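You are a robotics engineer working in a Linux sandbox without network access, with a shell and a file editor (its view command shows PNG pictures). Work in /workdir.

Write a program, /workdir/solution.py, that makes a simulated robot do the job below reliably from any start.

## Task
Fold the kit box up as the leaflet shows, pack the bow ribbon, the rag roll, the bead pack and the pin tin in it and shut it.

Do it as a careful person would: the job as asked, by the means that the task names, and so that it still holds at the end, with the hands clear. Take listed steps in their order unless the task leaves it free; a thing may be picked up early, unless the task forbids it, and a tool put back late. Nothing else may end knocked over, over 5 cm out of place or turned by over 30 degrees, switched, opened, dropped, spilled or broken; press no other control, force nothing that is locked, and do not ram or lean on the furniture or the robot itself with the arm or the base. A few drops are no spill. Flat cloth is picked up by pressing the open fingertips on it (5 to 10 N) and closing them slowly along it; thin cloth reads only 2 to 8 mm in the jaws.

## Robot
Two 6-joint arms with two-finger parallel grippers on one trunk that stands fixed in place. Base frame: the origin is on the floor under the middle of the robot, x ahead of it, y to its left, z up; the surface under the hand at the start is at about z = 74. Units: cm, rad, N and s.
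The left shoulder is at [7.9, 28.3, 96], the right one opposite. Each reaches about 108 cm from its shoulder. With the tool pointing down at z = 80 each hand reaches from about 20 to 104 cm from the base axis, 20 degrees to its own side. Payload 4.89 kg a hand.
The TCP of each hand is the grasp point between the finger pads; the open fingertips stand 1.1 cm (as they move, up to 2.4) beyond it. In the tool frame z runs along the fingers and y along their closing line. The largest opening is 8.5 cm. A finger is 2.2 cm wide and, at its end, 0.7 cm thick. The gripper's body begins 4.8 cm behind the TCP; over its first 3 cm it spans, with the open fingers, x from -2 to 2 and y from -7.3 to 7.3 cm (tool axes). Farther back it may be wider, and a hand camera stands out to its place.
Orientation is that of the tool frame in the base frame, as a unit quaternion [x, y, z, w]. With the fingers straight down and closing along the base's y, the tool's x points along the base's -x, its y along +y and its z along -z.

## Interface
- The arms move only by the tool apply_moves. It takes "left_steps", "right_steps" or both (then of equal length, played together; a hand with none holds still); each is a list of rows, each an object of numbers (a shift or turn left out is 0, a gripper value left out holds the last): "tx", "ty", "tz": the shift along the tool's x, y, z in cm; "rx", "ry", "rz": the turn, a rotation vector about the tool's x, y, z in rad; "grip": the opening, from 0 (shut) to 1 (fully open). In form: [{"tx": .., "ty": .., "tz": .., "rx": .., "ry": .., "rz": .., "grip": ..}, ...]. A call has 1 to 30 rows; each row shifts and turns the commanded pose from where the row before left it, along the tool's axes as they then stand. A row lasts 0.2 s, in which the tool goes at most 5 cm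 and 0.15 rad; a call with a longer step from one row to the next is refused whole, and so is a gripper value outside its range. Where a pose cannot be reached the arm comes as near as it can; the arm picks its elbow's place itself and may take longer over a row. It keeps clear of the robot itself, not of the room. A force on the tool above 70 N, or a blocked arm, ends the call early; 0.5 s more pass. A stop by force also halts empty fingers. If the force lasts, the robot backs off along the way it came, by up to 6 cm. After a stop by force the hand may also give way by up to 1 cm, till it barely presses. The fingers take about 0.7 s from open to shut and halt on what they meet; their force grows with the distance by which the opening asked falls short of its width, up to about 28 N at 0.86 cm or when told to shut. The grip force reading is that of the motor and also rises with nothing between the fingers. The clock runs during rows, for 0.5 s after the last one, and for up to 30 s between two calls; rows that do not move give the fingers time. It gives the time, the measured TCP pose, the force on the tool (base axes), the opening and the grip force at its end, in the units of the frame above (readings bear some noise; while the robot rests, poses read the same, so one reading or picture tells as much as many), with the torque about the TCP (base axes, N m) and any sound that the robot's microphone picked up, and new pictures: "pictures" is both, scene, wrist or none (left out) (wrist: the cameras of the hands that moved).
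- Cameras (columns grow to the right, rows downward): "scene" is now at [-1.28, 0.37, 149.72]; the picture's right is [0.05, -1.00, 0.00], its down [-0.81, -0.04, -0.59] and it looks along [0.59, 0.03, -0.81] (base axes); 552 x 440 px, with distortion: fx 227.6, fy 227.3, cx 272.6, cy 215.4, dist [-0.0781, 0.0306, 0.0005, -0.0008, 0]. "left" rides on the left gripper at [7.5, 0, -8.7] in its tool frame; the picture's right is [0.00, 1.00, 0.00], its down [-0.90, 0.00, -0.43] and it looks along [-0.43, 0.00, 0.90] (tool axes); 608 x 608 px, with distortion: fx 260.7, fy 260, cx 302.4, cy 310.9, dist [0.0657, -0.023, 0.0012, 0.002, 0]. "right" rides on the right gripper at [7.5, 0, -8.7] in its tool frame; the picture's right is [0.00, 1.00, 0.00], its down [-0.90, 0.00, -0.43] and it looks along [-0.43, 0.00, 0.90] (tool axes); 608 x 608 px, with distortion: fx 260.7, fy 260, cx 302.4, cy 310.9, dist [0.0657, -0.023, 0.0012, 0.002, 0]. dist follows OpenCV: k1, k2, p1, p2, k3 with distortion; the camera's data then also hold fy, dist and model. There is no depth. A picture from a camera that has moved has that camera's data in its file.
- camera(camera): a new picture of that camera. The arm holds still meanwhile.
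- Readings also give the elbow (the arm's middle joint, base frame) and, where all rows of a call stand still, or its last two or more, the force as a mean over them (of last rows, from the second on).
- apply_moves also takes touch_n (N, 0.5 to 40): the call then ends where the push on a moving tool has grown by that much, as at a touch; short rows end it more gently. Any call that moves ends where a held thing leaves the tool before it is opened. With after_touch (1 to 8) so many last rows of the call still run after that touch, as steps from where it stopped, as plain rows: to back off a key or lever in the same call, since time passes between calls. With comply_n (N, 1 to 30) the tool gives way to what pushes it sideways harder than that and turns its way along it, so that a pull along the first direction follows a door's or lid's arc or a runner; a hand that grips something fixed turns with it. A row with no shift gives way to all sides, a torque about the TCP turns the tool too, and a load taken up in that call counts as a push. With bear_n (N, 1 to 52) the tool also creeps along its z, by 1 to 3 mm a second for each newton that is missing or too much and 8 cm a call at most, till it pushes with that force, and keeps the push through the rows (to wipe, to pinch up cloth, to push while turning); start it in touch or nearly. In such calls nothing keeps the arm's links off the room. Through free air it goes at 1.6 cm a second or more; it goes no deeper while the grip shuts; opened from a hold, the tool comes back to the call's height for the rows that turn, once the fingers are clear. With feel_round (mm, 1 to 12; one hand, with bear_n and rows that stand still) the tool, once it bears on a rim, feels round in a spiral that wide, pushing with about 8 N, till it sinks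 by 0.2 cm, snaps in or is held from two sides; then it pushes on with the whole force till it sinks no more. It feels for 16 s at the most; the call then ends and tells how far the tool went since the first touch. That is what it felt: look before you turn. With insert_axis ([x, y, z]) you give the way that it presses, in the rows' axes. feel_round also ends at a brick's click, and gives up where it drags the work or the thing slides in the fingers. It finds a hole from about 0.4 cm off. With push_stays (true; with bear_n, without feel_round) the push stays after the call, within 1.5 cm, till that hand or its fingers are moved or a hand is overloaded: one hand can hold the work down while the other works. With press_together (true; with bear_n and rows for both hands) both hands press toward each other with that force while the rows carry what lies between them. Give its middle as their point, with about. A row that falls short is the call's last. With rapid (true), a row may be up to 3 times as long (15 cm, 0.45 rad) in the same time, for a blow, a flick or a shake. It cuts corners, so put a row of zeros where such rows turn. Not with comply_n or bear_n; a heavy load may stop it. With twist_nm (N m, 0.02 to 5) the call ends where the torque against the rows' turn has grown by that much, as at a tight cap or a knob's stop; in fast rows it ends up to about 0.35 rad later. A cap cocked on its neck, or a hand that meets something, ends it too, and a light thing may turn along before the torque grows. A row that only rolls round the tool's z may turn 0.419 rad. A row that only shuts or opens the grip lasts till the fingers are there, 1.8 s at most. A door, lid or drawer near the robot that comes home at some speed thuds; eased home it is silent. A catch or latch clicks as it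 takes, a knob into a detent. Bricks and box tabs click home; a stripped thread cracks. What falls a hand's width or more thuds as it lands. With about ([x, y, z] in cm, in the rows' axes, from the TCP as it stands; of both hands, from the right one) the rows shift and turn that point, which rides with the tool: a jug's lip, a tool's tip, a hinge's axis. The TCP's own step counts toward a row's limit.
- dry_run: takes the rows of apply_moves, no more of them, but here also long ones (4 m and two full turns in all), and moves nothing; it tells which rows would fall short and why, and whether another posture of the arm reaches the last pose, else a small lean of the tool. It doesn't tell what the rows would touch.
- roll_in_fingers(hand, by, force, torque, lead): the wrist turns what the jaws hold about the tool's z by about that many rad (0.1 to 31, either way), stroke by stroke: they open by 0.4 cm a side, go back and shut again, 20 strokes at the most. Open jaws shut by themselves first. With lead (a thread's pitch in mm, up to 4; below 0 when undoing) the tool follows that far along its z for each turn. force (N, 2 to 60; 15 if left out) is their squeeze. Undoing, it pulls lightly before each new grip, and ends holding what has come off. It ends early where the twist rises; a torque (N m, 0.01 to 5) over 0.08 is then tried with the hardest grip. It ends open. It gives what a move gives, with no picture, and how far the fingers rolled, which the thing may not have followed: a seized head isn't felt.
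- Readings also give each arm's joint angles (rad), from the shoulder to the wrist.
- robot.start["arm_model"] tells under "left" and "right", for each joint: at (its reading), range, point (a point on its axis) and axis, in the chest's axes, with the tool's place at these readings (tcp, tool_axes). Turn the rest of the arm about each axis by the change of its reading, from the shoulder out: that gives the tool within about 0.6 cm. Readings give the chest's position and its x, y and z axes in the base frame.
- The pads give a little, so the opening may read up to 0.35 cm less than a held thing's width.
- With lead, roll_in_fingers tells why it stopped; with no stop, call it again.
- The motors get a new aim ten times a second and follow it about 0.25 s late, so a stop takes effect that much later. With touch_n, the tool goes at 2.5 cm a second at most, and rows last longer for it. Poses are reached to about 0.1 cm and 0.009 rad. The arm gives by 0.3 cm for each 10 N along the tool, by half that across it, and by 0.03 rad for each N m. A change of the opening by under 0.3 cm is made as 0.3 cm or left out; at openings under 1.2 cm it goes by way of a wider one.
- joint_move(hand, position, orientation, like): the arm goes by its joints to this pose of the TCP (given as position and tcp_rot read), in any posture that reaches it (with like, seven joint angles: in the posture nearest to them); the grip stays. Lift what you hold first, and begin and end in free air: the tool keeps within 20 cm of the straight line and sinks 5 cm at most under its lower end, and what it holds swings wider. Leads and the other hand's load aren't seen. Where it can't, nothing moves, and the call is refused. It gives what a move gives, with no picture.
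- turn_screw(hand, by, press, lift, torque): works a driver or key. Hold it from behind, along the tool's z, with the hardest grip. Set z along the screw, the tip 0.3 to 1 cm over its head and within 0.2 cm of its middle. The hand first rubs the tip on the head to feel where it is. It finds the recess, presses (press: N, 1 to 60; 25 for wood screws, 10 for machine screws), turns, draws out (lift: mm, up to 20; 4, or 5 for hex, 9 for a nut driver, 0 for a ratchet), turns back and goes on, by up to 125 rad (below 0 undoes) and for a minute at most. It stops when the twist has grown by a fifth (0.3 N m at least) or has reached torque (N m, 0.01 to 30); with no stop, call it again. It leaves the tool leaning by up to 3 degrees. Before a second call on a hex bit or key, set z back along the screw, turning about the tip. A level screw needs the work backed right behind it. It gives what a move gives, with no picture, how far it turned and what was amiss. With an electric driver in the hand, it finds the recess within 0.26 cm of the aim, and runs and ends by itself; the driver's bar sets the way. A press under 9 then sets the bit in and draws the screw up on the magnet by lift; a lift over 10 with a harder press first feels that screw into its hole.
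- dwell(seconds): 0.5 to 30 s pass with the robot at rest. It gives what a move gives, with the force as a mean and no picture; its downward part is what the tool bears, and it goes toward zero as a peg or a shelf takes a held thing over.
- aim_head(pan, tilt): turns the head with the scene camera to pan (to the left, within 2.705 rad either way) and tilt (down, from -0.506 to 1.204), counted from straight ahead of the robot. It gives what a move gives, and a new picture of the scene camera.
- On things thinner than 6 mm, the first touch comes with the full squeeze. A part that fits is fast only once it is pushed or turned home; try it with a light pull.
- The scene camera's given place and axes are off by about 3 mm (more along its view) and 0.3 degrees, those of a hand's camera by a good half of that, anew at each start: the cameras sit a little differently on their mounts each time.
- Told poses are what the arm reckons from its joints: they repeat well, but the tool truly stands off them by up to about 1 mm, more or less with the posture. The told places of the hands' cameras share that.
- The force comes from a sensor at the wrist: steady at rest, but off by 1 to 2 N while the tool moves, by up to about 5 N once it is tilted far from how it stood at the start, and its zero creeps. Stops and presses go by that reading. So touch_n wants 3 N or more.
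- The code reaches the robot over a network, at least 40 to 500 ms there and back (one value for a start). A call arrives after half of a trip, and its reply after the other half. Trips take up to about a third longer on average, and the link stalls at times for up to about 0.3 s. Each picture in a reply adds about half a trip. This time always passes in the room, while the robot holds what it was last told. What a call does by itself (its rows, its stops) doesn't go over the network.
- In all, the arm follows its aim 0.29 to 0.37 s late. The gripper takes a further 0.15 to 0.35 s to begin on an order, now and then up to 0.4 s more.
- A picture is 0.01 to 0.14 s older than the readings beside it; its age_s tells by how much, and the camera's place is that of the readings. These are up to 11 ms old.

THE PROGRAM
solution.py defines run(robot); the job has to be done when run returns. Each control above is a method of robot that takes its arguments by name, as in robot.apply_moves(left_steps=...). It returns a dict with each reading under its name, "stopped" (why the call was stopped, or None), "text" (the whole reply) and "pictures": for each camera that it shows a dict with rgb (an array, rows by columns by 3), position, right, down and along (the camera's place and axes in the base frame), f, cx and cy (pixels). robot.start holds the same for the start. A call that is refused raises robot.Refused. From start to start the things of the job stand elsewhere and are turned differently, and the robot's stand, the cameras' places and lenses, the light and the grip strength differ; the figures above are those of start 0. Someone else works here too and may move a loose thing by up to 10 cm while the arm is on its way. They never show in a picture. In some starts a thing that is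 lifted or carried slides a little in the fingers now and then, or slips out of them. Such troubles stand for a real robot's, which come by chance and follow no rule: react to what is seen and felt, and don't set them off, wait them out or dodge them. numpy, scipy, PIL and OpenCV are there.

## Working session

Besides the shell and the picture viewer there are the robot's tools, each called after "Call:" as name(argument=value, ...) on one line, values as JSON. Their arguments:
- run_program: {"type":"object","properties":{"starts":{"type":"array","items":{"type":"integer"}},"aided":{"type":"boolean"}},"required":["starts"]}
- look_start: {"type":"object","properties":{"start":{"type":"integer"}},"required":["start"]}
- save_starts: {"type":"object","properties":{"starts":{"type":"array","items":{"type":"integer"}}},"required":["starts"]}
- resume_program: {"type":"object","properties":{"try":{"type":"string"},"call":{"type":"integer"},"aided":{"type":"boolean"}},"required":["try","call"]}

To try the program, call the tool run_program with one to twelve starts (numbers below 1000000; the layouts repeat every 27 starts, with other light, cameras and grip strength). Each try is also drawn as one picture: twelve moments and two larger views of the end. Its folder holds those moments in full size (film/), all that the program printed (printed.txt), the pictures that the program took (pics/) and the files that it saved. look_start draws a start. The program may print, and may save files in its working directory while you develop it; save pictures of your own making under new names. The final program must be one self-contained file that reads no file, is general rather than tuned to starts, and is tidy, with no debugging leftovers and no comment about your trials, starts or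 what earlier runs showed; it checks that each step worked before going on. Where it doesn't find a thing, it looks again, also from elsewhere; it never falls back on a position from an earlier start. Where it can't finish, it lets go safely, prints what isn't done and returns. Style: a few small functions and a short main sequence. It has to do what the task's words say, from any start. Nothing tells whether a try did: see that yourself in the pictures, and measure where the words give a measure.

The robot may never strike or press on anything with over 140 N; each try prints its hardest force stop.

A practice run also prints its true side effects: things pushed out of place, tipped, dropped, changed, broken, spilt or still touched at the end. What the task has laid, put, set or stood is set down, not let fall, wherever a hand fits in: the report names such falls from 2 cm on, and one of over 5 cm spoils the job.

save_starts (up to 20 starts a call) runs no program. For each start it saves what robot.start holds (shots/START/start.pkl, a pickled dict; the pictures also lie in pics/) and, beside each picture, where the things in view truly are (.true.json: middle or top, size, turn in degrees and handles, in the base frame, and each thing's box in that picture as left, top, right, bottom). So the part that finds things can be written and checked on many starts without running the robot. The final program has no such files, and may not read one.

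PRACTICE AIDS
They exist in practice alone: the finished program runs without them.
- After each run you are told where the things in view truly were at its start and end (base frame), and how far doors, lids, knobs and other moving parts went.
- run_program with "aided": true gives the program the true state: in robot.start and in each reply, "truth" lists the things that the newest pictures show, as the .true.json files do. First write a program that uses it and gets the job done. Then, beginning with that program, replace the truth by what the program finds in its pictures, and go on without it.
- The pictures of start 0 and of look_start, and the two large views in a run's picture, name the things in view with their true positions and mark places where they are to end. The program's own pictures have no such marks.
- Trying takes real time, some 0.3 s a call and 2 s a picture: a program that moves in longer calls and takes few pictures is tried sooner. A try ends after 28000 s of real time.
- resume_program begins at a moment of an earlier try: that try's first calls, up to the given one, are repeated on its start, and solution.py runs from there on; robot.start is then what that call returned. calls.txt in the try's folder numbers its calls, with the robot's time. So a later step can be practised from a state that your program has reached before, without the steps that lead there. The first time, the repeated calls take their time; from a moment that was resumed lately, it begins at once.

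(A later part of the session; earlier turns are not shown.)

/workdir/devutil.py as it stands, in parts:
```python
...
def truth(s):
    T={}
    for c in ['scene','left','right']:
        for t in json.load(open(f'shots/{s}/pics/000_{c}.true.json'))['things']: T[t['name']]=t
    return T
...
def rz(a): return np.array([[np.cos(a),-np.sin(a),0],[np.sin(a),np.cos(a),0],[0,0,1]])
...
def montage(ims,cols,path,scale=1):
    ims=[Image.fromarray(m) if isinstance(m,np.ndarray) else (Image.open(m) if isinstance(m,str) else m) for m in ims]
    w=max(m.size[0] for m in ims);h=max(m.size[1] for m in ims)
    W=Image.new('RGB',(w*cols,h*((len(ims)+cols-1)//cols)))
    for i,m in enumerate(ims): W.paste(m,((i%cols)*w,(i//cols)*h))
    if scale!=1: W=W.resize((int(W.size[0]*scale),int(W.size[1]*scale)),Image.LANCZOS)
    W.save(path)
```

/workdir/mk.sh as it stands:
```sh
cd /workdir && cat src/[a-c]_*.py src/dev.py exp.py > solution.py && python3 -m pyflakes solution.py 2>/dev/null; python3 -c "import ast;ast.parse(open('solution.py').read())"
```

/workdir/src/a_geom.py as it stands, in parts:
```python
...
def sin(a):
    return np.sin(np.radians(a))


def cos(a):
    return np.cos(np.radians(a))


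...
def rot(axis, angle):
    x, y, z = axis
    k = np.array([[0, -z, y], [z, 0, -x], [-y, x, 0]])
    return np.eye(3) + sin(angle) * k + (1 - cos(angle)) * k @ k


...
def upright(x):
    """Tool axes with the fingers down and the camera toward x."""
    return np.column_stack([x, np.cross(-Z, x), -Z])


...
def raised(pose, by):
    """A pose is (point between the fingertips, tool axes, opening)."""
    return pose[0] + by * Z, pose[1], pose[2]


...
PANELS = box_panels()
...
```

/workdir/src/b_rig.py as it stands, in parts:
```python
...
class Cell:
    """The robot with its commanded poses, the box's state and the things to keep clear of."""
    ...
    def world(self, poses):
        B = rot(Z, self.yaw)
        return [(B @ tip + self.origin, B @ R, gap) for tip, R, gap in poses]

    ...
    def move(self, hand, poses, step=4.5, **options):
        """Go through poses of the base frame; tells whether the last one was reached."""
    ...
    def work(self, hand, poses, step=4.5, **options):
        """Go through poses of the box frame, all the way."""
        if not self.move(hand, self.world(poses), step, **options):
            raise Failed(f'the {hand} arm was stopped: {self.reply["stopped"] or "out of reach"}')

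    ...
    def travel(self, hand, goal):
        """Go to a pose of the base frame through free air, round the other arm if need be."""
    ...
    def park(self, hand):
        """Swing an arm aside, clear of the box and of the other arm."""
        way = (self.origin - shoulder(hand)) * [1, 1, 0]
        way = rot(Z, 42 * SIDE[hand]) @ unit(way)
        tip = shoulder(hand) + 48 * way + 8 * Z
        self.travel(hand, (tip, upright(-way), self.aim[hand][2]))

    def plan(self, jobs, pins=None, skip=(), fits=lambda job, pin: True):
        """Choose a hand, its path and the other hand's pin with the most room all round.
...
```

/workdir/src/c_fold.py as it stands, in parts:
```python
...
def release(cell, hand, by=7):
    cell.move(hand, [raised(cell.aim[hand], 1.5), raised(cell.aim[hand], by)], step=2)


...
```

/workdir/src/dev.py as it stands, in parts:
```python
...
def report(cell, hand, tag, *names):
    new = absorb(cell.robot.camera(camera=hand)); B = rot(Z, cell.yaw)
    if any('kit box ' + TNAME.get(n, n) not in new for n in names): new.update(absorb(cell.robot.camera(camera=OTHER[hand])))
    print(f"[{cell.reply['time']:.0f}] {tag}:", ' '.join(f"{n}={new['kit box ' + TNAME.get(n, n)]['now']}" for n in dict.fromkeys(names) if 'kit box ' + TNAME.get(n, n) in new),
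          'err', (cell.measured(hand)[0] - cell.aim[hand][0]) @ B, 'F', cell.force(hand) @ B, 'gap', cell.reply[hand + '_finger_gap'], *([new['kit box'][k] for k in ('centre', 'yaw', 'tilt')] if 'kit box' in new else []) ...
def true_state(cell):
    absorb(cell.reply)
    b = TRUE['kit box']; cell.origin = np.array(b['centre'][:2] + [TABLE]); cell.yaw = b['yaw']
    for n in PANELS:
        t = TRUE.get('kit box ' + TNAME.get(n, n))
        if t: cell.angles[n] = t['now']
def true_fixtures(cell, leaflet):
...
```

View /workdir/runs/023_start14/film.png

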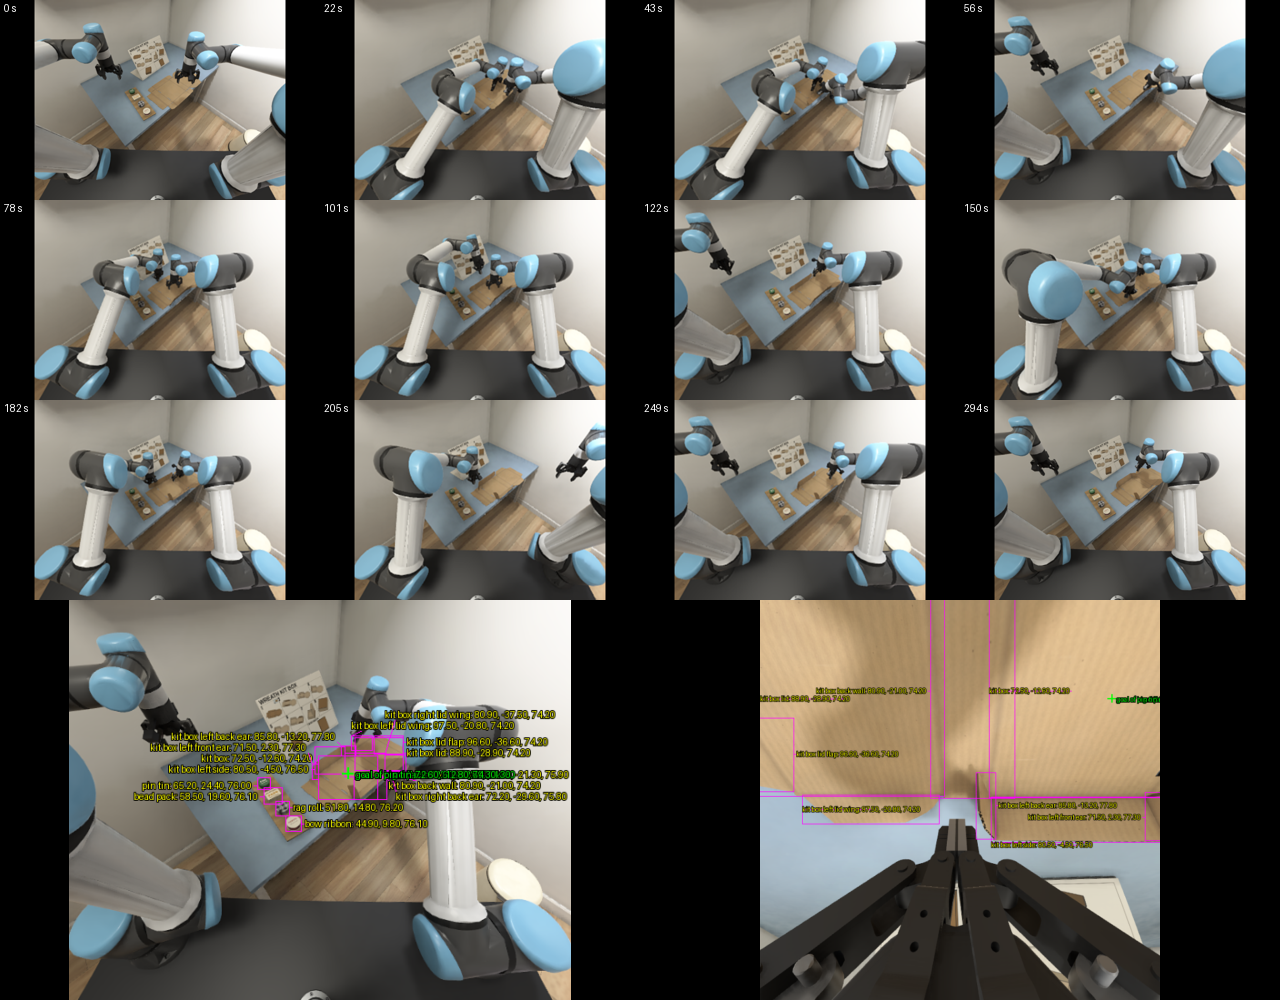

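View /workdir/start0/pics/000_scene.png

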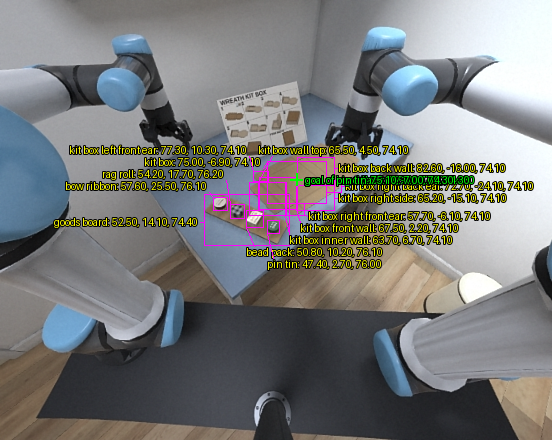

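```bash
cd /workdir && cat devutil.py && python3 - <<'E'
import json
t=json.load(open('shots/14/pics/000_scene.true.json')) if False else None
import glob
print(glob.glob('shots/14/*'),glob.glob('shots/14/pics/*'))
for f in glob.glob('shots/14/pics/*scene*.true.json'):
    d=json.load(open(f))
    for x in (d if isinstance(d,list) else d['things']): print(x)
E
```

```text
import json,pickle,numpy as np,cv2
from PIL import Image
def truth(s):
    T={}
    for c in ['scene','left','right']:
        for t in json.load(open(f'shots/{s}/pics/000_{c}.true.json'))['things']: T[t['name']]=t
    return T
def start(s): return pickle.load(open(f'shots/{s}/start.pkl','rb'))
def loadpic(path):
    d=json.load(open(path+'.json')); d={k:(np.array(v,float) if isinstance(v,list) else v) for k,v in d.items()}
    d['rgb']=np.array(Image.open(path+'.png').convert('RGB')); return d
def project(pic,P):
    d=np.asarray(P,float)-pic['position']; z=d@pic['along']; zz=np.where(z>0.1,z,np.nan)
    x=d@pic['right']/zz; y=d@pic['down']/zz
    k1,k2,p1,p2,k3=pic['dist']; r2=x*x+y*y; g=1+k1*r2+k2*r2*r2+k3*r2**3
    g=np.where(r2<2.6,g,np.nan)
    return np.stack([pic['f']*(x*g+2*p1*x*y+p2*(r2+2*x*x))+pic['cx'],pic['fy']*(y*g+p1*(r2+2*y*y)+2*p2*x*y)+pic['cy']],-1)
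def rz(a): return np.array([[np.cos(a),-np.sin(a),0],[np.sin(a),np.cos(a),0],[0,0,1]])
def ortho(pic,c,yaw,xr,yr,ppc,z):
    xs=np.arange(xr[0],xr[1],1/ppc); ys=np.arange(yr[1],yr[0],-1/ppc)
    X,Y=np.meshgrid(xs,ys); P=np.stack([X,Y,0*X],-1)@rz(yaw).T+[c[0],c[1],z]
    uv=np.nan_to_num(project(pic,P),nan=-9).astype(np.float32)
    return cv2.remap(pic['rgb'],uv[...,0],uv[...,1],cv2.INTER_CUBIC)
def montage(ims,cols,path,scale=1):
    ims=[Image.fromarray(m) if isinstance(m,np.ndarray) else (Image.open(m) if isinstance(m,str) else m) for m in ims]
    w=max(m.size[0] for m in ims);h=max(m.size[1] for m in ims)
    W=Image.new('RGB',(w*cols,h*((len(ims)+cols-1)//cols)))
    for i,m in enumerate(ims): W.paste(m,((i%cols)*w,(i//cols)*h))
    if scale!=1: W=W.resize((int(W.size[0]*scale),int(W.size[1]*scale)),Image.LANCZOS)
    W.save(path)
['shots/14/start.pkl', 'shots/14/pics'] ['shots/14/pics/000_scene.png', 'shots/14/pics/000_left.json', 'shots/14/pics/000_left.png', 'shots/14/pics/000_scene.json', 'shots/14/pics/000_scene.true.json', 'shots/14/pics/000_right.true.json', 'shots/14/pics/000_right.png', 'shots/14/pics/000_left.true.json', 'shots/14/pics/000_right.json']
{'name': 'kit box', 'centre': [69.3, -9.6, 74.1], 'size': [20.3, 18.3, 0.3], 'yaw': -134.0, 'tilt': 0, 'foot_top_z': [74.0, 74.3], 'box': [267, 176, 333, 225]}
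{'name': 'bow ribbon', 'centre': [44.9, 9.8, 76.1], 'size': [5.4, 5.4, 2.5], 'yaw': -54.0, 'tilt': 0, 'foot_top_z': [74.9, 77.4], 'box': [238, 237, 255, 254]}
{'name': 'kit box inside', 'top': [69.4, -9.7, 74.3], 'size': [17.6, 14.6], 'yaw': -134.0}
{'name': 'rag roll', 'centre': [51.8, 14.8, 76.2], 'size': [5.2, 5.2, 2.6], 'yaw': -54.0, 'tilt': 0, 'foot_top_z': [74.9, 77.5], 'box': [227, 221, 242, 237]}
{'name': 'bead pack', 'centre': [58.5, 19.6, 76.1], 'size': [6.0, 4.4, 2.4], 'yaw': -54.0, 'tilt': 0, 'foot_top_z': [74.9, 77.3], 'box': [214, 206, 234, 224]}
{'name': 'pin tin', 'centre': [65.2, 24.4, 76.0], 'size': [5.0, 5.0, 2.2], 'yaw': -54.0, 'tilt': 0, 'foot_top_z': [74.9, 77.1], 'box': [207, 195, 221, 208]}
{'name': 'kit box right front ear', 'centre': [52.0, -10.7, 74.1], 'handles': [[50.6, -8.8, 74.1]], 'moves': 'turns', 'axis': [0.69, 0.72, 0.0], 'pivot': [54.0, -12.7, 74.1], 'now': -0.0, 'shut_open': [90.0, 0.0], 'box': [294, 225, 315, 240]}
{'name': 'kit box right side', 'centre': [60.4, -18.8, 74.1], 'moves': 'turns', 'axis': [-0.72, 0.69, 0.0], 'pivot': [62.3, -16.9, 74.1], 'now': -0.0, 'shut_open': [90.0, 0.0], 'box': [304, 200, 343, 233]}
{'name': 'kit box front wall', 'centre': [60.8, -1.4, 74.1], 'moves': 'turns', 'axis': [0.69, 0.72, 0.0], 'pivot': [62.7, -3.2, 74.1], 'now': -0.0, 'shut_open': [90.0, 0.0], 'box': [256, 196, 304, 233]}
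{'name': 'kit box wall top', 'centre': [58.6, 0.7, 74.1], 'moves': 'turns', 'axis': [0.69, 0.72, 0.0], 'pivot': [58.9, 0.4, 74.1], 'now': -0.0, 'shut_open': [90.0, 0.0], 'box': [256, 204, 293, 233]}
{'name': 'kit box right back ear', 'centre': [68.9, -26.9, 74.1], 'handles': [[70.8, -28.2, 74.1]], 'moves': 'turns', 'axis': [-0.69, -0.72, 0.0], 'pivot': [66.7, -25.0, 74.1], 'now': 0.0, 'shut_open': [90.0, 0.0], 'box': [333, 193, 349, 207]}
{'name': 'goods board', 'centre': [55.1, 17.1, 74.4], 'size': [11.0, 34.0, 0.9], 'yaw': -54.0, 'tilt': 0, 'foot_top_z': [74.0, 74.9], 'box': [198, 191, 267, 266]}
{'name': 'kit box inner wall', 'centre': [56.5, 2.7, 74.1], 'handles': [[55.2, 4.0, 74.1]], 'moves': 'turns', 'axis': [0.69, 0.72, 0.0], 'pivot': [58.4, 0.9, 74.1], 'now': -0.0, 'shut_open': [90.0, 0.0], 'box': [247, 205, 292, 242]}
{'name': 'kit box back wall', 'centre': [77.8, -17.8, 74.1], 'moves': 'turns', 'axis': [-0.69, -0.72, 0.0], 'pivot': [75.9, -15.9, 74.1], 'now': -0.0, 'shut_open': [90.0, 0.0], 'box': [296, 170, 340, 200]}
{'name': 'kit box left front ear', 'centre': [69.7, 7.8, 74.1], 'handles': [[67.3, 8.6, 74.1]], 'moves': 'turns', 'axis': [0.69, 0.72, 0.0], 'pivot': [71.9, 5.8, 74.1], 'now': -0.0, 'shut_open': [90.0, 0.0], 'box': [249, 190, 267, 204]}
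{'name': 'kit box left side', 'centre': [78.2, -0.3, 74.1], 'moves': 'turns', 'axis': [0.72, -0.69, 0.0], 'pivot': [76.3, -2.3, 74.1], 'now': 0.0, 'shut_open': [90.0, 0.0], 'box': [258, 170, 295, 197]}
```

```bash
cd /workdir && pip list 2>/dev/null | head -40; python3 - <<'E'
from devutil import *
import numpy as np
for s in range(27):
    T=truth(s); b=T['kit box']; g=T.get('goods board')
    R=rz(np.radians(b['yaw']))
    rel=(np.array(g['centre'])-b['centre'])@R if g else None
    L=(np.array([6,42,0])-np.r_[b['centre'][:2],0])@R; Rr=(np.array([6,-42,0])-np.r_[b['centre'][:2],0])@R
    print(s,b['centre'][:2],b['yaw'],'board',np.round(rel[:2],1) if g else None,(g['yaw']-b['yaw']+180)%360-180 if g else None,'Lsh',np.round(L[:2]),'Rsh',np.round(Rr[:2]))
E
python3 - <<'E'
import sys; sys.path.insert(0,'/workdir')
from devutil import *
montage([f'/workdir/shots/{s}/pics/000_scene.png' for s in (1,4,5,2,3,8)],3,'/workdir/m1.png')
E
```

```text
0 [75.0, -6.9] -140.0 board [  3.7 -30.5] -64.0 Lsh [ 21. -82.] Rsh [ 75. -17.]
1 [47.4, -51.3] 170.0 board [ -3.5 -35.5] -64.0 Lsh [ 57. -85.] Rsh [42. -2.]
2 [72.4, -25.8] -124.0 board [-17.2 -28.9] -94.0 Lsh [-19. -93.] Rsh [ 51. -46.]
3 [75.6, -17.0] -137.0 board [ -3.6 -30.1] 84.0 Lsh [ 11. -91.] Rsh [ 68. -29.]
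4 [40.0, -56.5] 175.0 board [-12.9 -39.4] -61.0 Lsh [ 42. -95.] Rsh [ 35. -11.]
5 [34.8, -53.3] -171.0 board None None Lsh [ 14. -99.] Rsh [ 27. -16.]
6 [43.6, -53.3] 157.0 board None None Lsh [ 72. -73.] Rsh [39.  4.]
7 [34.6, -58.5] -174.0 board [-10.  -33.2] 79.0 Lsh [  18. -103.] Rsh [ 27. -19.]
8 [69.8, -23.9] -154.0 board [  5. -28.] -97.0 Lsh [ 28. -87.] Rsh [ 65. -12.]
9 [33.5, -54.4] -174.0 board [ -9.7 -32.9] 82.0 Lsh [ 17. -99.] Rsh [ 26. -15.]
10 [72.1, -7.5] -132.0 board [-23.3 -33.9] -123.0 Lsh [  7. -82.] Rsh [ 70. -26.]
11 [37.0, -53.4] -172.0 board None None Lsh [ 17. -99.] Rsh [ 29. -16.]
12 [69.2, 5.5] -160.0 board [  0.5 -30.7] -97.0 Lsh [ 47. -56.] Rsh [76. 23.]
13 [74.2, -4.8] -125.0 board None None Lsh [  1. -83.] Rsh [ 70. -35.]
14 [69.3, -9.6] -134.0 board [ -9.3 -28.8] 80.0 Lsh [  7. -81.] Rsh [ 67. -23.]
15 [78.1, -14.9] -146.0 board [ -5.9 -33.8] 114.0 Lsh [ 28. -87.] Rsh [ 75. -18.]
16 [33.7, -49.9] 176.0 board [ -3.  -26.7] 90.0 Lsh [ 34. -90.] Rsh [28. -6.]
17 [76.5, -22.9] -141.0 board [-15.8 -40.1] -115.0 Lsh [ 14. -95.] Rsh [ 67. -30.]
18 [39.3, -65.2] 172.0 board None None Lsh [  48. -102.] Rsh [ 36. -18.]
19 [82.1, -25.6] -148.0 board [ -8.9 -40.2] -44.0 Lsh [ 29. -98.] Rsh [ 73. -26.]
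20 [34.0, -62.3] -179.0 board [ -5.5 -38.9] 120.0 Lsh [  26. -105.] Rsh [ 28. -21.]
21 [45.4, -60.4] -157.0 board [-16.3 -35.4] 83.0 Lsh [  -4. -110.] Rsh [ 29. -32.]
22 [76.8, -3.7] -175.0 board [ 16.7 -26.2] 143.0 Lsh [ 67. -52.] Rsh [74. 32.]
23 [44.7, -61.0] 155.0 board None None Lsh [ 79. -77.] Rsh [43. -1.]
24 [47.4, -55.4] -151.0 board [-15.1 -30.8] 70.0 Lsh [ -11. -105.] Rsh [ 30. -32.]
25 [36.0, -55.0] 158.0 board [  5.4 -34.1] 109.0 Lsh [ 64. -79.] Rsh [33. -1.]
26 [36.0, -55.6] -161.0 board None None Lsh [  -3. -102.] Rsh [ 24. -23.]
```

View /workdir/m1.png

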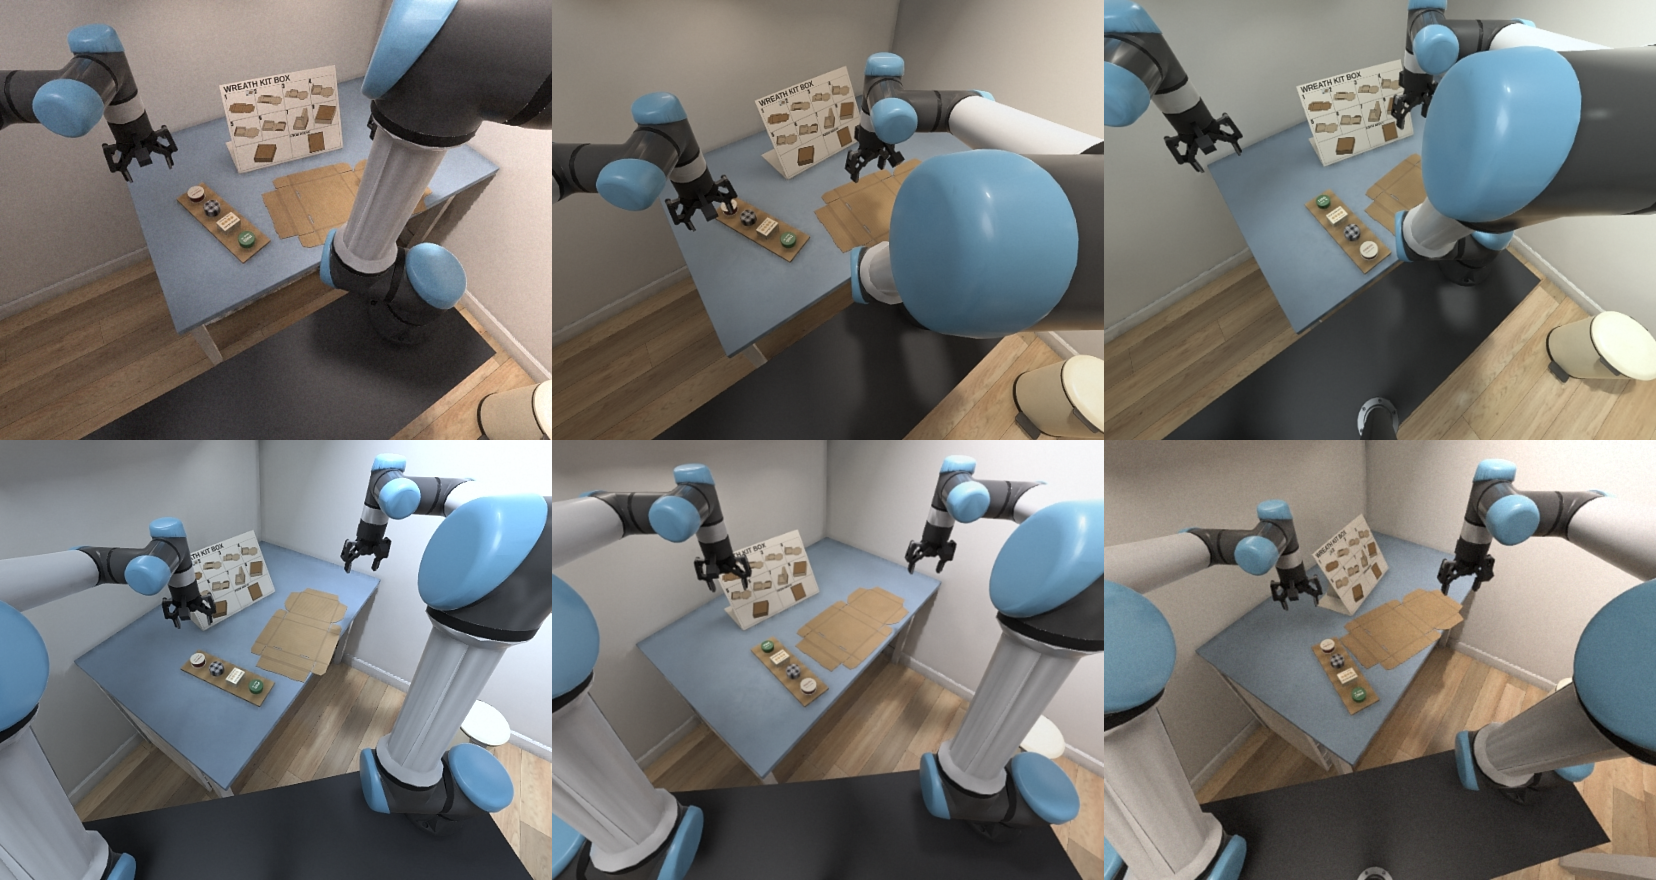

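```bash
cd /workdir && cp src/c_fold.py old_c_fold.py && cat > exp.py <<'E'
def jaws(crease, u, R0, low, t, gap):
    """Pose with the middle between the low fingertip corners at (out, up) of a crease, tilted in by t."""
    R = rot(np.cross(u, Z), t) @ R0
    corner = -1.1 * np.sign(np.round(R0[2, 0], 3)) * R[:, 0]
    return crease * [1, 1, 0] + low[0] * u + low[1] * Z - corner, R, gap

def stroke(crease, u, R0, length, d, angles, press, squeeze, h=0.25):
    poses = []
    for angle in angles:
        t = 0
        for _ in range(4):
            a = np.array([-d - 0.7 * (1 - cos(t)), 0.3 + 0.7 * sin(max(t, 0))])
            v = np.array([length * cos(angle), 0.15 + length * sin(angle)]) - a
            g = np.sqrt(v @ v - h * h)
            t = np.degrees(np.arctan2(v[1], v[0]) - np.arctan2(h, g))
        g -= squeeze
        poses.append(jaws(crease, u, R0, a + (g / 2 + max(squeeze, 0) / 2) * np.array([cos(t), sin(t)]) - [0, press], t, g))
    return poses

def look(cell, tag):
    p = cell.robot.camera(camera='scene')

def run(robot):
    cell = Cell(robot); true_state(cell); true_fixtures(cell, (103.5, 10.9, -40))
    cell.park('left'); cell.park('right')
    for name, length, d, press, squeeze in (('right wing', 4.5, 3.3, 0.5, 0.35), ('right side', 5.35, 2.5, 0.5, 0.35), ('flap', 4.5, 3.3, 0.8, 0.5)):
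        _, crease, u, _ = PANELS[name]
        jobs = []
        for camera in (1, -1):
            R0 = upright(camera * np.cross(Z, u))
            path = stroke(crease, u, R0, length, d, (0, 40, 80), press, 0)
            jobs.append((0, path + [raised(path[0], 7)], R0))
        hand, (_, path, R0), _ = cell.plan(jobs)
        first = stroke(crease, u, R0, length, d, [0], 0, -0.5)[0]
        cell.travel(hand, cell.world([raised(first, 7)])[0])
        cell.work(hand, [raised(first, 1), raised(first, -press), raised(first, -press), raised(first, -press)], step=1.5)
        report(cell, hand, 'down', name)
        cell.work(hand, stroke(crease, u, R0, length, d, [0] * 4, press, squeeze))
        report(cell, hand, 'squeezed %.2f %.1f' % (cell.aim[hand][2], cell.reply[hand + '_finger_force']), name)
        for a in range(0, 80, 16):
            cell.move(hand, cell.world(stroke(crease, u, R0, length, d, np.linspace(a, a + 16, 7)[1:], press, squeeze)))
            report(cell, hand, 'to %d %.2f %.1f' % (a + 16, cell.aim[hand][2], cell.reply[hand + '_finger_force']), name)
        cell.move(hand, cell.world(stroke(crease, u, R0, length, d, np.linspace(80, 30, 12), press, -0.5)))
        release(cell, hand); release(cell, hand, 3)
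        report(cell, hand, 'rest', name); true_state(cell)
        cell.park(hand)
E
sh mk.sh
```

```text
(no output)
```

Call:
run_program(starts=[14], aided=true)

```text
start 14: the program ran to its end; ended at 134 s after 62 calls; force stops 0; side effects: none; picture: runs/024_start14/film.png
truly, at the start (base frame, cm): kit box middle [69.3, -9.6, 74.1], turned -134.0 degrees; bow ribbon middle [44.9, 9.8, 76.1], turned -54.0 degrees; kit box inside top [69.4, -9.7, 74.3], turned -134.0 degrees; rag roll middle [51.8, 14.8, 76.2], turned -54.0 degrees; bead pack middle [58.5, 19.6, 76.1], turned -54.0 degrees; pin tin middle [65.2, 24.4, 76.0], turned -54.0 degrees; kit box right front ear middle [52.0, -10.7, 74.1], turned to -0.0 degrees (shut 90.0, open 0.0); kit box right side middle [60.4, -18.8, 74.1], turned to -0.0 degrees (shut 90.0, open 0.0); kit box front wall middle [60.8, -1.4, 74.1], turned to -0.0 degrees (shut 90.0, open 0.0); kit box wall top middle [58.6, 0.7, 74.1], turned to -0.0 degrees (shut 90.0, open 0.0); kit box right back ear middle [68.9, -26.9, 74.1], turned to 0.0 degrees (shut 90.0, open 0.0); goods board middle [55.1, 17.1, 74.4], turned -54.0 degrees; kit box inner wall middle [56.5, 2.7, 74.1], turned to -0.0 degrees (shut 90.0, open 0.0); kit box back wall middle [77.8, -17.8, 74.1], turned to -0.0 degrees (shut 90.0, open 0.0); kit box left front ear middle [69.7, 7.8, 74.1], turned to -0.0 degrees (shut 90.0, open 0.0); kit box left side middle [78.2, -0.3, 74.1], turned to 0.0 degrees (shut 90.0, open 0.0)
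truly, at the end (base frame, cm): kit box middle [69.4, -9.3, 74.1], turned -134.0 degrees; bow ribbon middle [44.9, 9.8, 76.1], turned -54.0 degrees; kit box inside top [69.5, -9.5, 74.3], turned -134.0 degrees; rag roll middle [51.8, 14.8, 76.2], turned -54.0 degrees; bead pack middle [58.5, 19.6, 76.1], turned -54.0 degrees; pin tin middle [65.2, 24.4, 76.0], turned -54.0 degrees; goods board middle [55.1, 17.1, 74.4], turned -54.0 degrees; kit box right back ear middle [69.0, -26.7, 74.6], turned to 0.0 degrees (shut 90.0, open 0.0); kit box right lid wing middle [78.1, -34.1, 74.2], turned to 0.2 degrees (shut 90.0, open 0.0)
truly, parts that move: kit box right front ear turns from 90 (shut) to 0 (open) degrees: -0 at the start, -0 to -0 on the way, -0 at the end; kit box right side turns from 90 (shut) to 0 (open) degrees: -0 at the start, -0 to 29.3 on the way, 10.4 at the end; kit box front wall turns from 90 (shut) to 0 (open) degrees: -0 at the start, -0 to 0.1 on the way, 0 at the end; kit box wall top turns from 90 (shut) to 0 (open) degrees: -0 at the start, -0 to -0 on the way, -0 at the end; kit box right back ear turns from 90 (shut) to 0 (open) degrees: 0 at the start, 0 to 0 on the way, 0 at the end; kit box inner wall turns from 90 (shut) to 0 (open) degrees: -0 at the start, -0 to -0 on the way, -0 at the end; kit box back wall turns from 90 (shut) to 0 (open) degrees: -0 at the start, -0.1 to 0.1 on the way, -0 at the end; kit box left front ear turns from 90 (shut) to 0 (open) degrees: -0 at the start, -0 to -0 on the way, 0 at the end
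 74.2] -134.0 0
[27] to 48 6.65 0.1: right wing=0.0 err [-0.09 -0.01  0.08] F [1.64 1.03 1.9 ] gap 6.84 [69.5, -9.3, 74.2] -134.0 0
[30] to 64 6.08 0.0: right wing=0.0 err [-0.01 -0.03  0.03] F [1.99 0.81 1.5 ] gap 6.27 [69.5, -9.3, 74.1] -134.0 0
[34] to 80 5.36 0.0: right wing=0.1 err [-0.04  0.02  0.05] F [1.49 0.19 1.9 ] gap 5.37 [69.5, -9.4, 74.2] -134.0 0
[41] rest: right wing=0.1 err [ 0.01  0.01 -0.05] F [ 0.85  0.27 -0.3 ] gap 8.07 [69.4, -9.5, 74.2] -134.0 0
   plan left room 1.3 (array([[-0., -1., -0.],
       [-1.,  0., -0.],
       [-0.,  0., -1.]]),) None
[56] down: right side=0.1 err [ 0.02 -0.08  0.37] F [-0.59 -1.12  6.2 ] gap 8.56 [69.4, -9.5, 74.1] -134.0 0
[58] squeezed 7.50 7.2: right side=0.2 err [-0.03 -0.04  0.36] F [-1.5  -1.03  7.8 ] gap 7.68 [69.4, -9.5, 74.1] -134.0 0
[61] to 16 7.39 5.6: right side=15.2 err [ 0.06 -0.03  0.34] F [2.41 0.38 4.9 ] gap 7.52 [69.4, -9.5, 74.1] -134.0 0
[64] to 32 7.14 4.4: right side=29.3 err [ 0.09 -0.07  0.21] F [1.78 0.75 4.1 ] gap 7.24 [69.5, -9.4, 74.1] -134.0 0
[68] to 48 6.73 0.2: right side=10.4 err [-0.   -0.07  0.13] F [-0.49  0.5   1.2 ] gap 6.84 [69.6, -9.3, 74.1] -134.0 0
[71] to 64 6.19 0.0: right side=10.4 err [ 0.03 -0.11  0.07] F [ 0.69 -0.86  0.2 ] gap 6.16 [69.5, -9.4, 74.1] -134.0 0
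[75] to 80 5.52 0.0: right side=10.4 err [-0.02 -0.09  0.03] F [-0.38 -1.34  1.1 ] gap 5.52 [69.6, -9.4, 74.1] -134.0 0
[83] rest: right side=10.4 err [ 0.12 -0.14 -0.02] F [-0.14  0.14 -1.6 ] gap 8.03 [69.5, -9.4, 74.1] -134.0 0
   plan right room 1.6 (array([[-1.,  0., -0.],
       [ 0.,  1., -0.],
       [ 0., -0., -1.]]),) None
[99] down: flap=0.1 err [0.   0.22 0.74] F [ 3.12  0.65 14.7 ] gap 8.69 [69.5, -9.4, 74.1] -134.0 0
[102] squeezed 7.30 6.3: flap=0.1 err [0.02 0.36 0.88] F [ 3.38  2.98 14.3 ] gap 7.59 [69.6, -9.5, 74.2] -134.0 0
[105] to 16 7.19 9.5: flap=11.3 err [-0.    0.16  0.63] F [-0.13  4.74 11.1 ] gap 7.44 [69.5, -9.4, 74.1] -134.0 0
[108] to 32 6.93 8.4: flap=27.0 err [0.02 0.15 0.64] F [ 1.56  4.   10.7 ] gap 7.13 [69.4, -9.3, 74.1] -134.0 0
[111] to 48 6.50 7.6: flap=39.8 err [0.02 0.21 0.54] F [ 0.72  4.87 10.9 ] gap 6.69 [69.3, -9.2, 74.1] -134.0 0
[114] to 64 5.93 0.1: flap=16.2 err [-0.01 -0.08 -0.  ] F [0.57 0.13 3.3 ] gap 6.12 [69.1, -9.0, 74.2] -134.0 0
[118] to 80 5.21 0.0: flap=16.2 err [ 0.03 -0.05 -0.02] F [ 2.33 -0.39  3.8 ] gap 5.28 [69.1, -9.0, 74.2] -134.0 0
[126] rest: flap=16.2 err [ 0.    0.04 -0.08] F [ 0.78  0.34 -0.2 ] gap 8.07 [69.4, -9.3, 74.1] -134.0 0
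```

```bash
cd /workdir && head -8 runs/024_start14/printed.txt | cut -c1-200; sed -i "s/(('right wing', 4.5, 3.3, 0.5, 0.35), ('right side', 5.35, 2.5, 0.5, 0.35), ('flap', 4.5, 3.3, 0.8, 0.5))/(('right wing', 4.5, 3.3, 1.3, 0.6), ('right side', 5.35, 2.5, 1.3, 0.5), ('flap', 4.5, 3.3, 1.8, 0.6), ('left side', 5.35, 2.5, 1.8, 0.7), ('left wing', 4.5, 3.3, 1.0, 0.8))/" exp.py && sed -i "s/        print('   plan', best\[2\].*/        print('   plan', best[2], 'room %.1f' % best[1])/" src/b_rig.py && sh mk.sh
```

```text
   plan right room 1.1 (array([[ 0.,  1., -0.],
       [ 1.,  0., -0.],
       [ 0.,  0., -1.]]),) None
[14] down: right wing=0.0 err [-0.15  0.04  0.38] F [-0.48  0.79  7.  ] gap 8.56 [69.3, -9.6, 74.2] -134.0 0
[17] squeezed 7.45 7.6: right wing=0.7 err [-0.08  0.07  0.41] F [0.64 0.34 8.  ] gap 7.63 [69.3, -9.6, 74.2] -134.0 0
   ! right stopped in row 6 (right hand): the held thing left the tool; the commanded pose is now the measured one
[21] to 16 7.34 0.4: right wing=0.0 err [-0.   -0.    0.02] F [ 0.7  -0.15  2.3 ] gap 7.39 [69.5, -9.4, 74.2] -134.0 0
[24] to 32 7.08 1.1: right wing=0.0 err [-0.09  0.05  0.2 ] F [-0.34  0.64  4.1 ] gap 7.28 [69.5, -9.3, 74.2] -134.0 0
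```

Call:
run_program(starts=[14], aided=true)

```text
start 14: the program crashed; ended at 176 s after 82 calls; force stops 0; side effects: none; picture: runs/025_start14/film.png
truly, at the start (base frame, cm): kit box middle [69.3, -9.6, 74.1], turned -134.0 degrees; bow ribbon middle [44.9, 9.8, 76.1], turned -54.0 degrees; kit box inside top [69.4, -9.7, 74.3], turned -134.0 degrees; rag roll middle [51.8, 14.8, 76.2], turned -54.0 degrees; bead pack middle [58.5, 19.6, 76.1], turned -54.0 degrees; pin tin middle [65.2, 24.4, 76.0], turned -54.0 degrees; kit box right front ear middle [52.0, -10.7, 74.1], turned to -0.0 degrees (shut 90.0, open 0.0); kit box right side middle [60.4, -18.8, 74.1], turned to -0.0 degrees (shut 90.0, open 0.0); kit box front wall middle [60.8, -1.4, 74.1], turned to -0.0 degrees (shut 90.0, open 0.0); kit box wall top middle [58.6, 0.7, 74.1], turned to -0.0 degrees (shut 90.0, open 0.0); kit box right back ear middle [68.9, -26.9, 74.1], turned to 0.0 degrees (shut 90.0, open 0.0); goods board middle [55.1, 17.1, 74.4], turned -54.0 degrees; kit box inner wall middle [56.5, 2.7, 74.1], turned to -0.0 degrees (shut 90.0, open 0.0); kit box back wall middle [77.8, -17.8, 74.1], turned to -0.0 degrees (shut 90.0, open 0.0); kit box left front ear middle [69.7, 7.8, 74.1], turned to -0.0 degrees (shut 90.0, open 0.0); kit box left side middle [78.2, -0.3, 74.1], turned to 0.0 degrees (shut 90.0, open 0.0)
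truly, at the end (base frame, cm): kit box middle [69.9, -7.5, 74.1], turned -133.0 degrees; bow ribbon middle [44.9, 9.8, 76.1], turned -54.0 degrees; kit box inside top [70.1, -7.6, 74.3], turned -133.0 degrees; rag roll middle [51.8, 14.8, 76.2], turned -54.0 degrees; bead pack middle [58.5, 19.6, 76.1], turned -54.0 degrees; pin tin middle [65.2, 24.4, 76.0], turned -54.0 degrees; goods board middle [55.1, 17.1, 74.4], turned -54.0 degrees; kit box right back ear middle [69.8, -24.8, 74.8], turned to 0.0 degrees (shut 90.0, open 0.0)
truly, parts that move: kit box right front ear turns from 90 (shut) to 0 (open) degrees: -0 at the start, -0 to 0.1 on the way, 0.1 at the end; kit box right side turns from 90 (shut) to 0 (open) degrees: -0 at the start, -0 to 32.9 on the way, 13.5 at the end; kit box front wall turns from 90 (shut) to 0 (open) degrees: -0 at the start, -0 to 0.3 on the way, 0 at the end; kit box wall top turns from 90 (shut) to 0 (open) degrees: -0 at the start, -0 to -0 on the way, -0 at the end; kit box right back ear turns from 90 (shut) to 0 (open) degrees: 0 at the start, 0 to 0.1 on the way, 0 at the end; kit box inner wall turns from 90 (shut) to 0 (open) degrees: -0 at the start, -0 to -0 on the way, 0 at the end; kit box back wall turns from 90 (shut) to 0 (open) degrees: -0 at the start, -0.1 to 0.1 on the way, 0 at the end; kit box left front ear turns from 90 (shut) to 0 (open) degrees: -0 at the start, -0 to 0.2 on the way, 0.1 at the end
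] squeezed 7.20 13.3: flap=0.2 err [-0.    0.44  1.86] F [ 3.9   4.18 24.3 ] gap 7.81 [70.8, -8.4, 74.2] -133.0 0
[107] to 16 7.09 16.9: flap=11.4 err [-0.03  0.41  1.63] F [-0.12  6.73 21.7 ] gap 7.52 [70.8, -8.4, 74.2] -133.0 0
[110] to 32 6.83 17.6: flap=27.3 err [-0.02  0.42  1.6 ] F [ 0.22  8.41 21.4 ] gap 7.28 [70.8, -8.4, 74.2] -133.0 0
   ! right stopped in row 6 (right hand): the held thing left the tool; the commanded pose is now the measured one
[114] to 48 6.40 0.0: flap=13.6 err [ 0.   -0.03  0.07] F [0.76 1.53 3.1 ] gap 6.69 [69.7, -7.5, 74.2] -133.0 0
[117] to 64 5.83 0.0: flap=13.6 err [0.02 0.02 0.14] F [1.33 1.51 3.  ] gap 6.16 [69.6, -7.4, 74.2] -133.0 0
[120] to 80 5.11 0.0: flap=13.6 err [0.03 0.09 0.3 ] F [0.66 2.67 6.7 ] gap 5.28 [69.4, -7.3, 74.2] -133.0 0
[129] rest: flap=13.6 err [ 0.04  0.01 -0.16] F [ 0.49 -0.09 -0.2 ] gap 8.01 [69.8, -7.5, 74.2] -133.0 0
   plan left room -0.0
[143] down: left side=0.1 err [0.05 0.02 1.72] F [ -0.73 -10.8   32.8 ] gap 8.65 [69.8, -7.5, 74.1] -133.0 0
[146] squeezed 7.15 22.1: left side=0.0 err [-0.21  0.07  1.82] F [-7.36 -8.23 31.5 ] gap 7.57 [69.9, -7.4, 74.1] -133.0 0
[149] to 16 7.04 21.6: left side=10.3 err [0.02 0.15 1.47] F [-9.45 -3.21 22.4 ] gap 7.77 [69.8, -7.6, 74.1] -134.0 0
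   ! left stopped in row 6 (left hand): the held thing left the tool; the commanded pose is now the measured one
[153] to 32 6.79 0.2: left side=3.0 err [ 0.02 -0.    0.07] F [-1.43 -0.52  3.  ] gap 7.04 [69.8, -7.5, 74.1] -133.0 0
[156] to 48 6.38 0.0: left side=3.0 err [0.01 0.02 0.12] F [-1.64 -0.3   3.3 ] gap 6.75 [70.0, -7.4, 74.1] -133.0 0
[159] to 64 5.84 0.1: left side=3.0 err [-0.04  0.03  0.22] F [-2.53 -1.54  6.8 ] gap 6.05 [69.9, -7.5, 74.1] -133.0 0
[162] to 80 5.17 0.1: left side=3.0 err [-0.23  0.06  0.64] F [-7.59 -2.71 17.6 ] gap 5.17 [69.7, -7.7, 74.1] -133.0 0
[170] rest: left side=3.0 err [ 0.02  0.01 -0.03] F [-0.27  0.29  0.5 ] gap 8.07 [69.9, -7.5, 74.1] -133.0 0
   plan right room -2.1
Traceback (most recent call last):
  File "solution.py", line 560, in run
    hand, (_, path, R0), _ = cell.plan(jobs)
                             ~~~~~~~~~^^^^^^
  File "solution.py", line 340, in plan
    raise Failed('no way to place the hands')
<run_path>.Failed: no way to place the hands
```

```bash
cd /workdir && cat > p.sh <<'E'
d=$(ls -d /workdir/runs/* | tail -${2:-1} | head -1); cut -c1-${1:-170} $d/printed.txt
E
sh p.sh
```

```text
   plan right room 1.1
[14] down: right wing=0.1 err [-0.45 -0.03  0.96] F [-5.29 -3.16 17.4 ] gap 8.65 [69.3, -9.6, 74.2] -134.0 0
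[17] squeezed 7.20 21.3: right wing=1.7 err [-0.1   0.03  1.12] F [ 4.17 -4.03 19.7 ] gap 7.68 [69.3, -9.6, 74.2] -134.0 0
[21] to 16 7.09 15.7: right wing=17.1 err [-0.12  0.1   1.06] F [ 5.69 -2.43 18.7 ] gap 7.52 [69.3, -9.6, 74.2] -134.0 0
[25] to 32 6.83 14.3: right wing=32.2 err [-0.12  0.14  0.99] F [ 5.98 -1.59 18.5 ] gap 7.19 [69.4, -9.6, 74.2] -134.0 0
   ! right stopped in row 6 (right hand): the held thing left the tool; the commanded pose is now the measured one
[28] to 48 6.40 1.4: right wing=16.6 err [-0.13 -0.    0.31] F [ 0.48 -0.64  1.9 ] gap 7.52 [69.9, -8.7, 74.2] -133.0 0
[31] to 64 5.83 0.2: right wing=16.6 err [0.02 0.   0.17] F [ 2.83 -0.05  1.9 ] gap 6.05 [69.9, -8.7, 74.2] -133.0 0
[34] to 80 5.11 0.1: right wing=16.6 err [0.04 0.04 0.16] F [2.71 1.23 1.8 ] gap 5.32 [70.0, -8.7, 74.2] -133.0 0
[43] rest: right wing=16.6 err [0.   0.01 0.05] F [ 0.5   0.49 -0.6 ] gap 8.01 [69.9, -8.8, 74.2] -133.0 0
   plan left room 0.5
[58] down: right side=0.1 err [-0.23 -0.07  0.95] F [-4.76 -4.57 17.4 ] gap 8.65 [69.9, -8.8, 74.1] -133.0 0
[62] squeezed 7.35 12.5: right side=2.2 err [ 0.06 -0.03  1.1 ] F [ 0.47 -4.9  18.9 ] gap 7.63 [69.9, -8.9, 74.1] -133.0 0
[64] to 16 7.24 14.7: right side=16.7 err [ 0.06 -0.    1.01] F [ 3.43 -3.09 16.7 ] gap 7.63 [69.9, -8.9, 74.1] -133.0 0
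[68] to 32 6.99 13.0: right side=32.8 err [0.14 0.   0.99] F [ 4.66 -4.27 15.4 ] gap 7.37 [69.9, -8.9, 74.1] -133.0 0
   ! left stopped in row 6 (left hand): the held thing left the tool; the commanded pose is now the measured one
[71] to 48 6.58 0.0: right side=13.6 err [ 0.01  0.   -0.02] F [ 1.4  -0.47  0.9 ] gap 6.49 [70.7, -8.1, 74.1] -134.0 0
[74] to 64 6.04 0.1: right side=13.6 err [-0.08 -0.01  0.12] F [ 1.04 -0.67  0.8 ] gap 6.31 [70.8, -8.0, 74.1] -134.0 0
[77] to 80 5.37 0.1: right side=13.6 err [0.05 0.01 0.27] F [ 4.15 -2.83  7.8 ] gap 5.48 [70.9, -7.9, 74.1] -134.0 0
[85] rest: right side=13.6 err [-0.01  0.   -0.09] F [ 0.13 -0.29 -1.2 ] gap 8.03 [70.6, -8.2, 74.1] -133.0 0
   plan right room 0.6
[101] down: flap=0.2 err [0.01 0.24 1.75] F [ 5.54 -1.54 28.4 ] gap 8.65 [70.6, -8.2, 74.2] -133.0 0
[104] squeezed 7.20 13.3: flap=0.2 err [-0.    0.44  1.86] F [ 3.9   4.18 24.3 ] gap 7.81 [70.8, -8.4, 74.2] -133.0 0
[107] to 16 7.09 16.9: flap=11.4 err [-0.03  0.41  1.63] F [-0.12  6.73 21.7 ] gap 7.52 [70.8, -8.4, 74.2] -133.0 0
[110] to 32 6.83 17.6: flap=27.3 err [-0.02  0.42  1.6 ] F [ 0.22  8.41 21.4 ] gap 7.28 [70.8, -8.4, 74.2] -133.0 0
   ! right stopped in row 6 (right hand): the held thing left the tool; the commanded pose is now the measured one
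[114] to 48 6.40 0.0: flap=13.6 err [ 0.   -0.03  0.07] F [0.76 1.53 3.1 ] gap 6.69 [69.7, -7.5, 74.2] -133.0 0
[117] to 64 5.83 0.0: flap=13.6 err [0.02 0.02 0.14] F [1.33 1.51 3.  ] gap 6.16 [69.6, -7.4, 74.2] -133.0 0
[120] to 80 5.11 0.0: flap=13.6 err [0.03 0.09 0.3 ] F [0.66 2.67 6.7 ] gap 5.28 [69.4, -7.3, 74.2] -133.0 0
[129] rest: flap=13.6 err [ 0.04  0.01 -0.16] F [ 0.49 -0.09 -0.2 ] gap 8.01 [69.8, -7.5, 74.2] -133.0 0
   plan left room -0.0
[143] down: left side=0.1 err [0.05 0.02 1.72] F [ -0.73 -10.8   32.8 ] gap 8.65 [69.8, -7.5, 74.1] -133.0 0
[146] squeezed 7.15 22.1: left side=0.0 err [-0.21  0.07  1.82] F [-7.36 -8.23 31.5 ] gap 7.57 [69.9, -7.4, 74.1] -133.0 0
[149] to 16 7.04 21.6: left side=10.3 err [0.02 0.15 1.47] F [-9.45 -3.21 22.4 ] gap 7.77 [69.8, -7.6, 74.1] -134.0 0
   ! left stopped in row 6 (left hand): the held thing left the tool; the commanded pose is now the measured one
[153] to 32 6.79 0.2: left side=3.0 err [ 0.02 -0.    0.07] F [-1.43 -0.52  3.  ] gap 7.04 [69.8, -7.5, 74.1] -133.0 0
[156] to 48 6.38 0.0: left side=3.0 err [0.01 0.02 0.12] F [-1.64 -0.3   3.3 ] gap 6.75 [70.0, -7.4, 74.1] -133.0 0
[159] to 64 5.84 0.1: left side=3.0 err [-0.04  0.03  0.22] F [-2.53 -1.54  6.8 ] gap 6.05 [69.9, -7.5, 74.1] -133.0 0
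[162] to 80 5.17 0.1: left side=3.0 err [-0.23  0.06  0.64] F [-7.59 -2.71 17.6 ] gap 5.17 [69.7, -7.7, 74.1] -133.0 0
[170] rest: left side=3.0 err [ 0.02  0.01 -0.03] F [-0.27  0.29  0.5 ] gap 8.07 [69.9, -7.5, 74.1] -133.0 0
   plan right room -2.1
Traceback (most recent call last):
  File "solution.py", line 560, in run
    hand, (_, path, R0), _ = cell.plan(jobs)
                             ~~~~~~~~~^^^^^^
  File "solution.py", line 340, in plan
    raise Failed('no way to place the hands')
<run_path>.Failed: no way to place the hands
```

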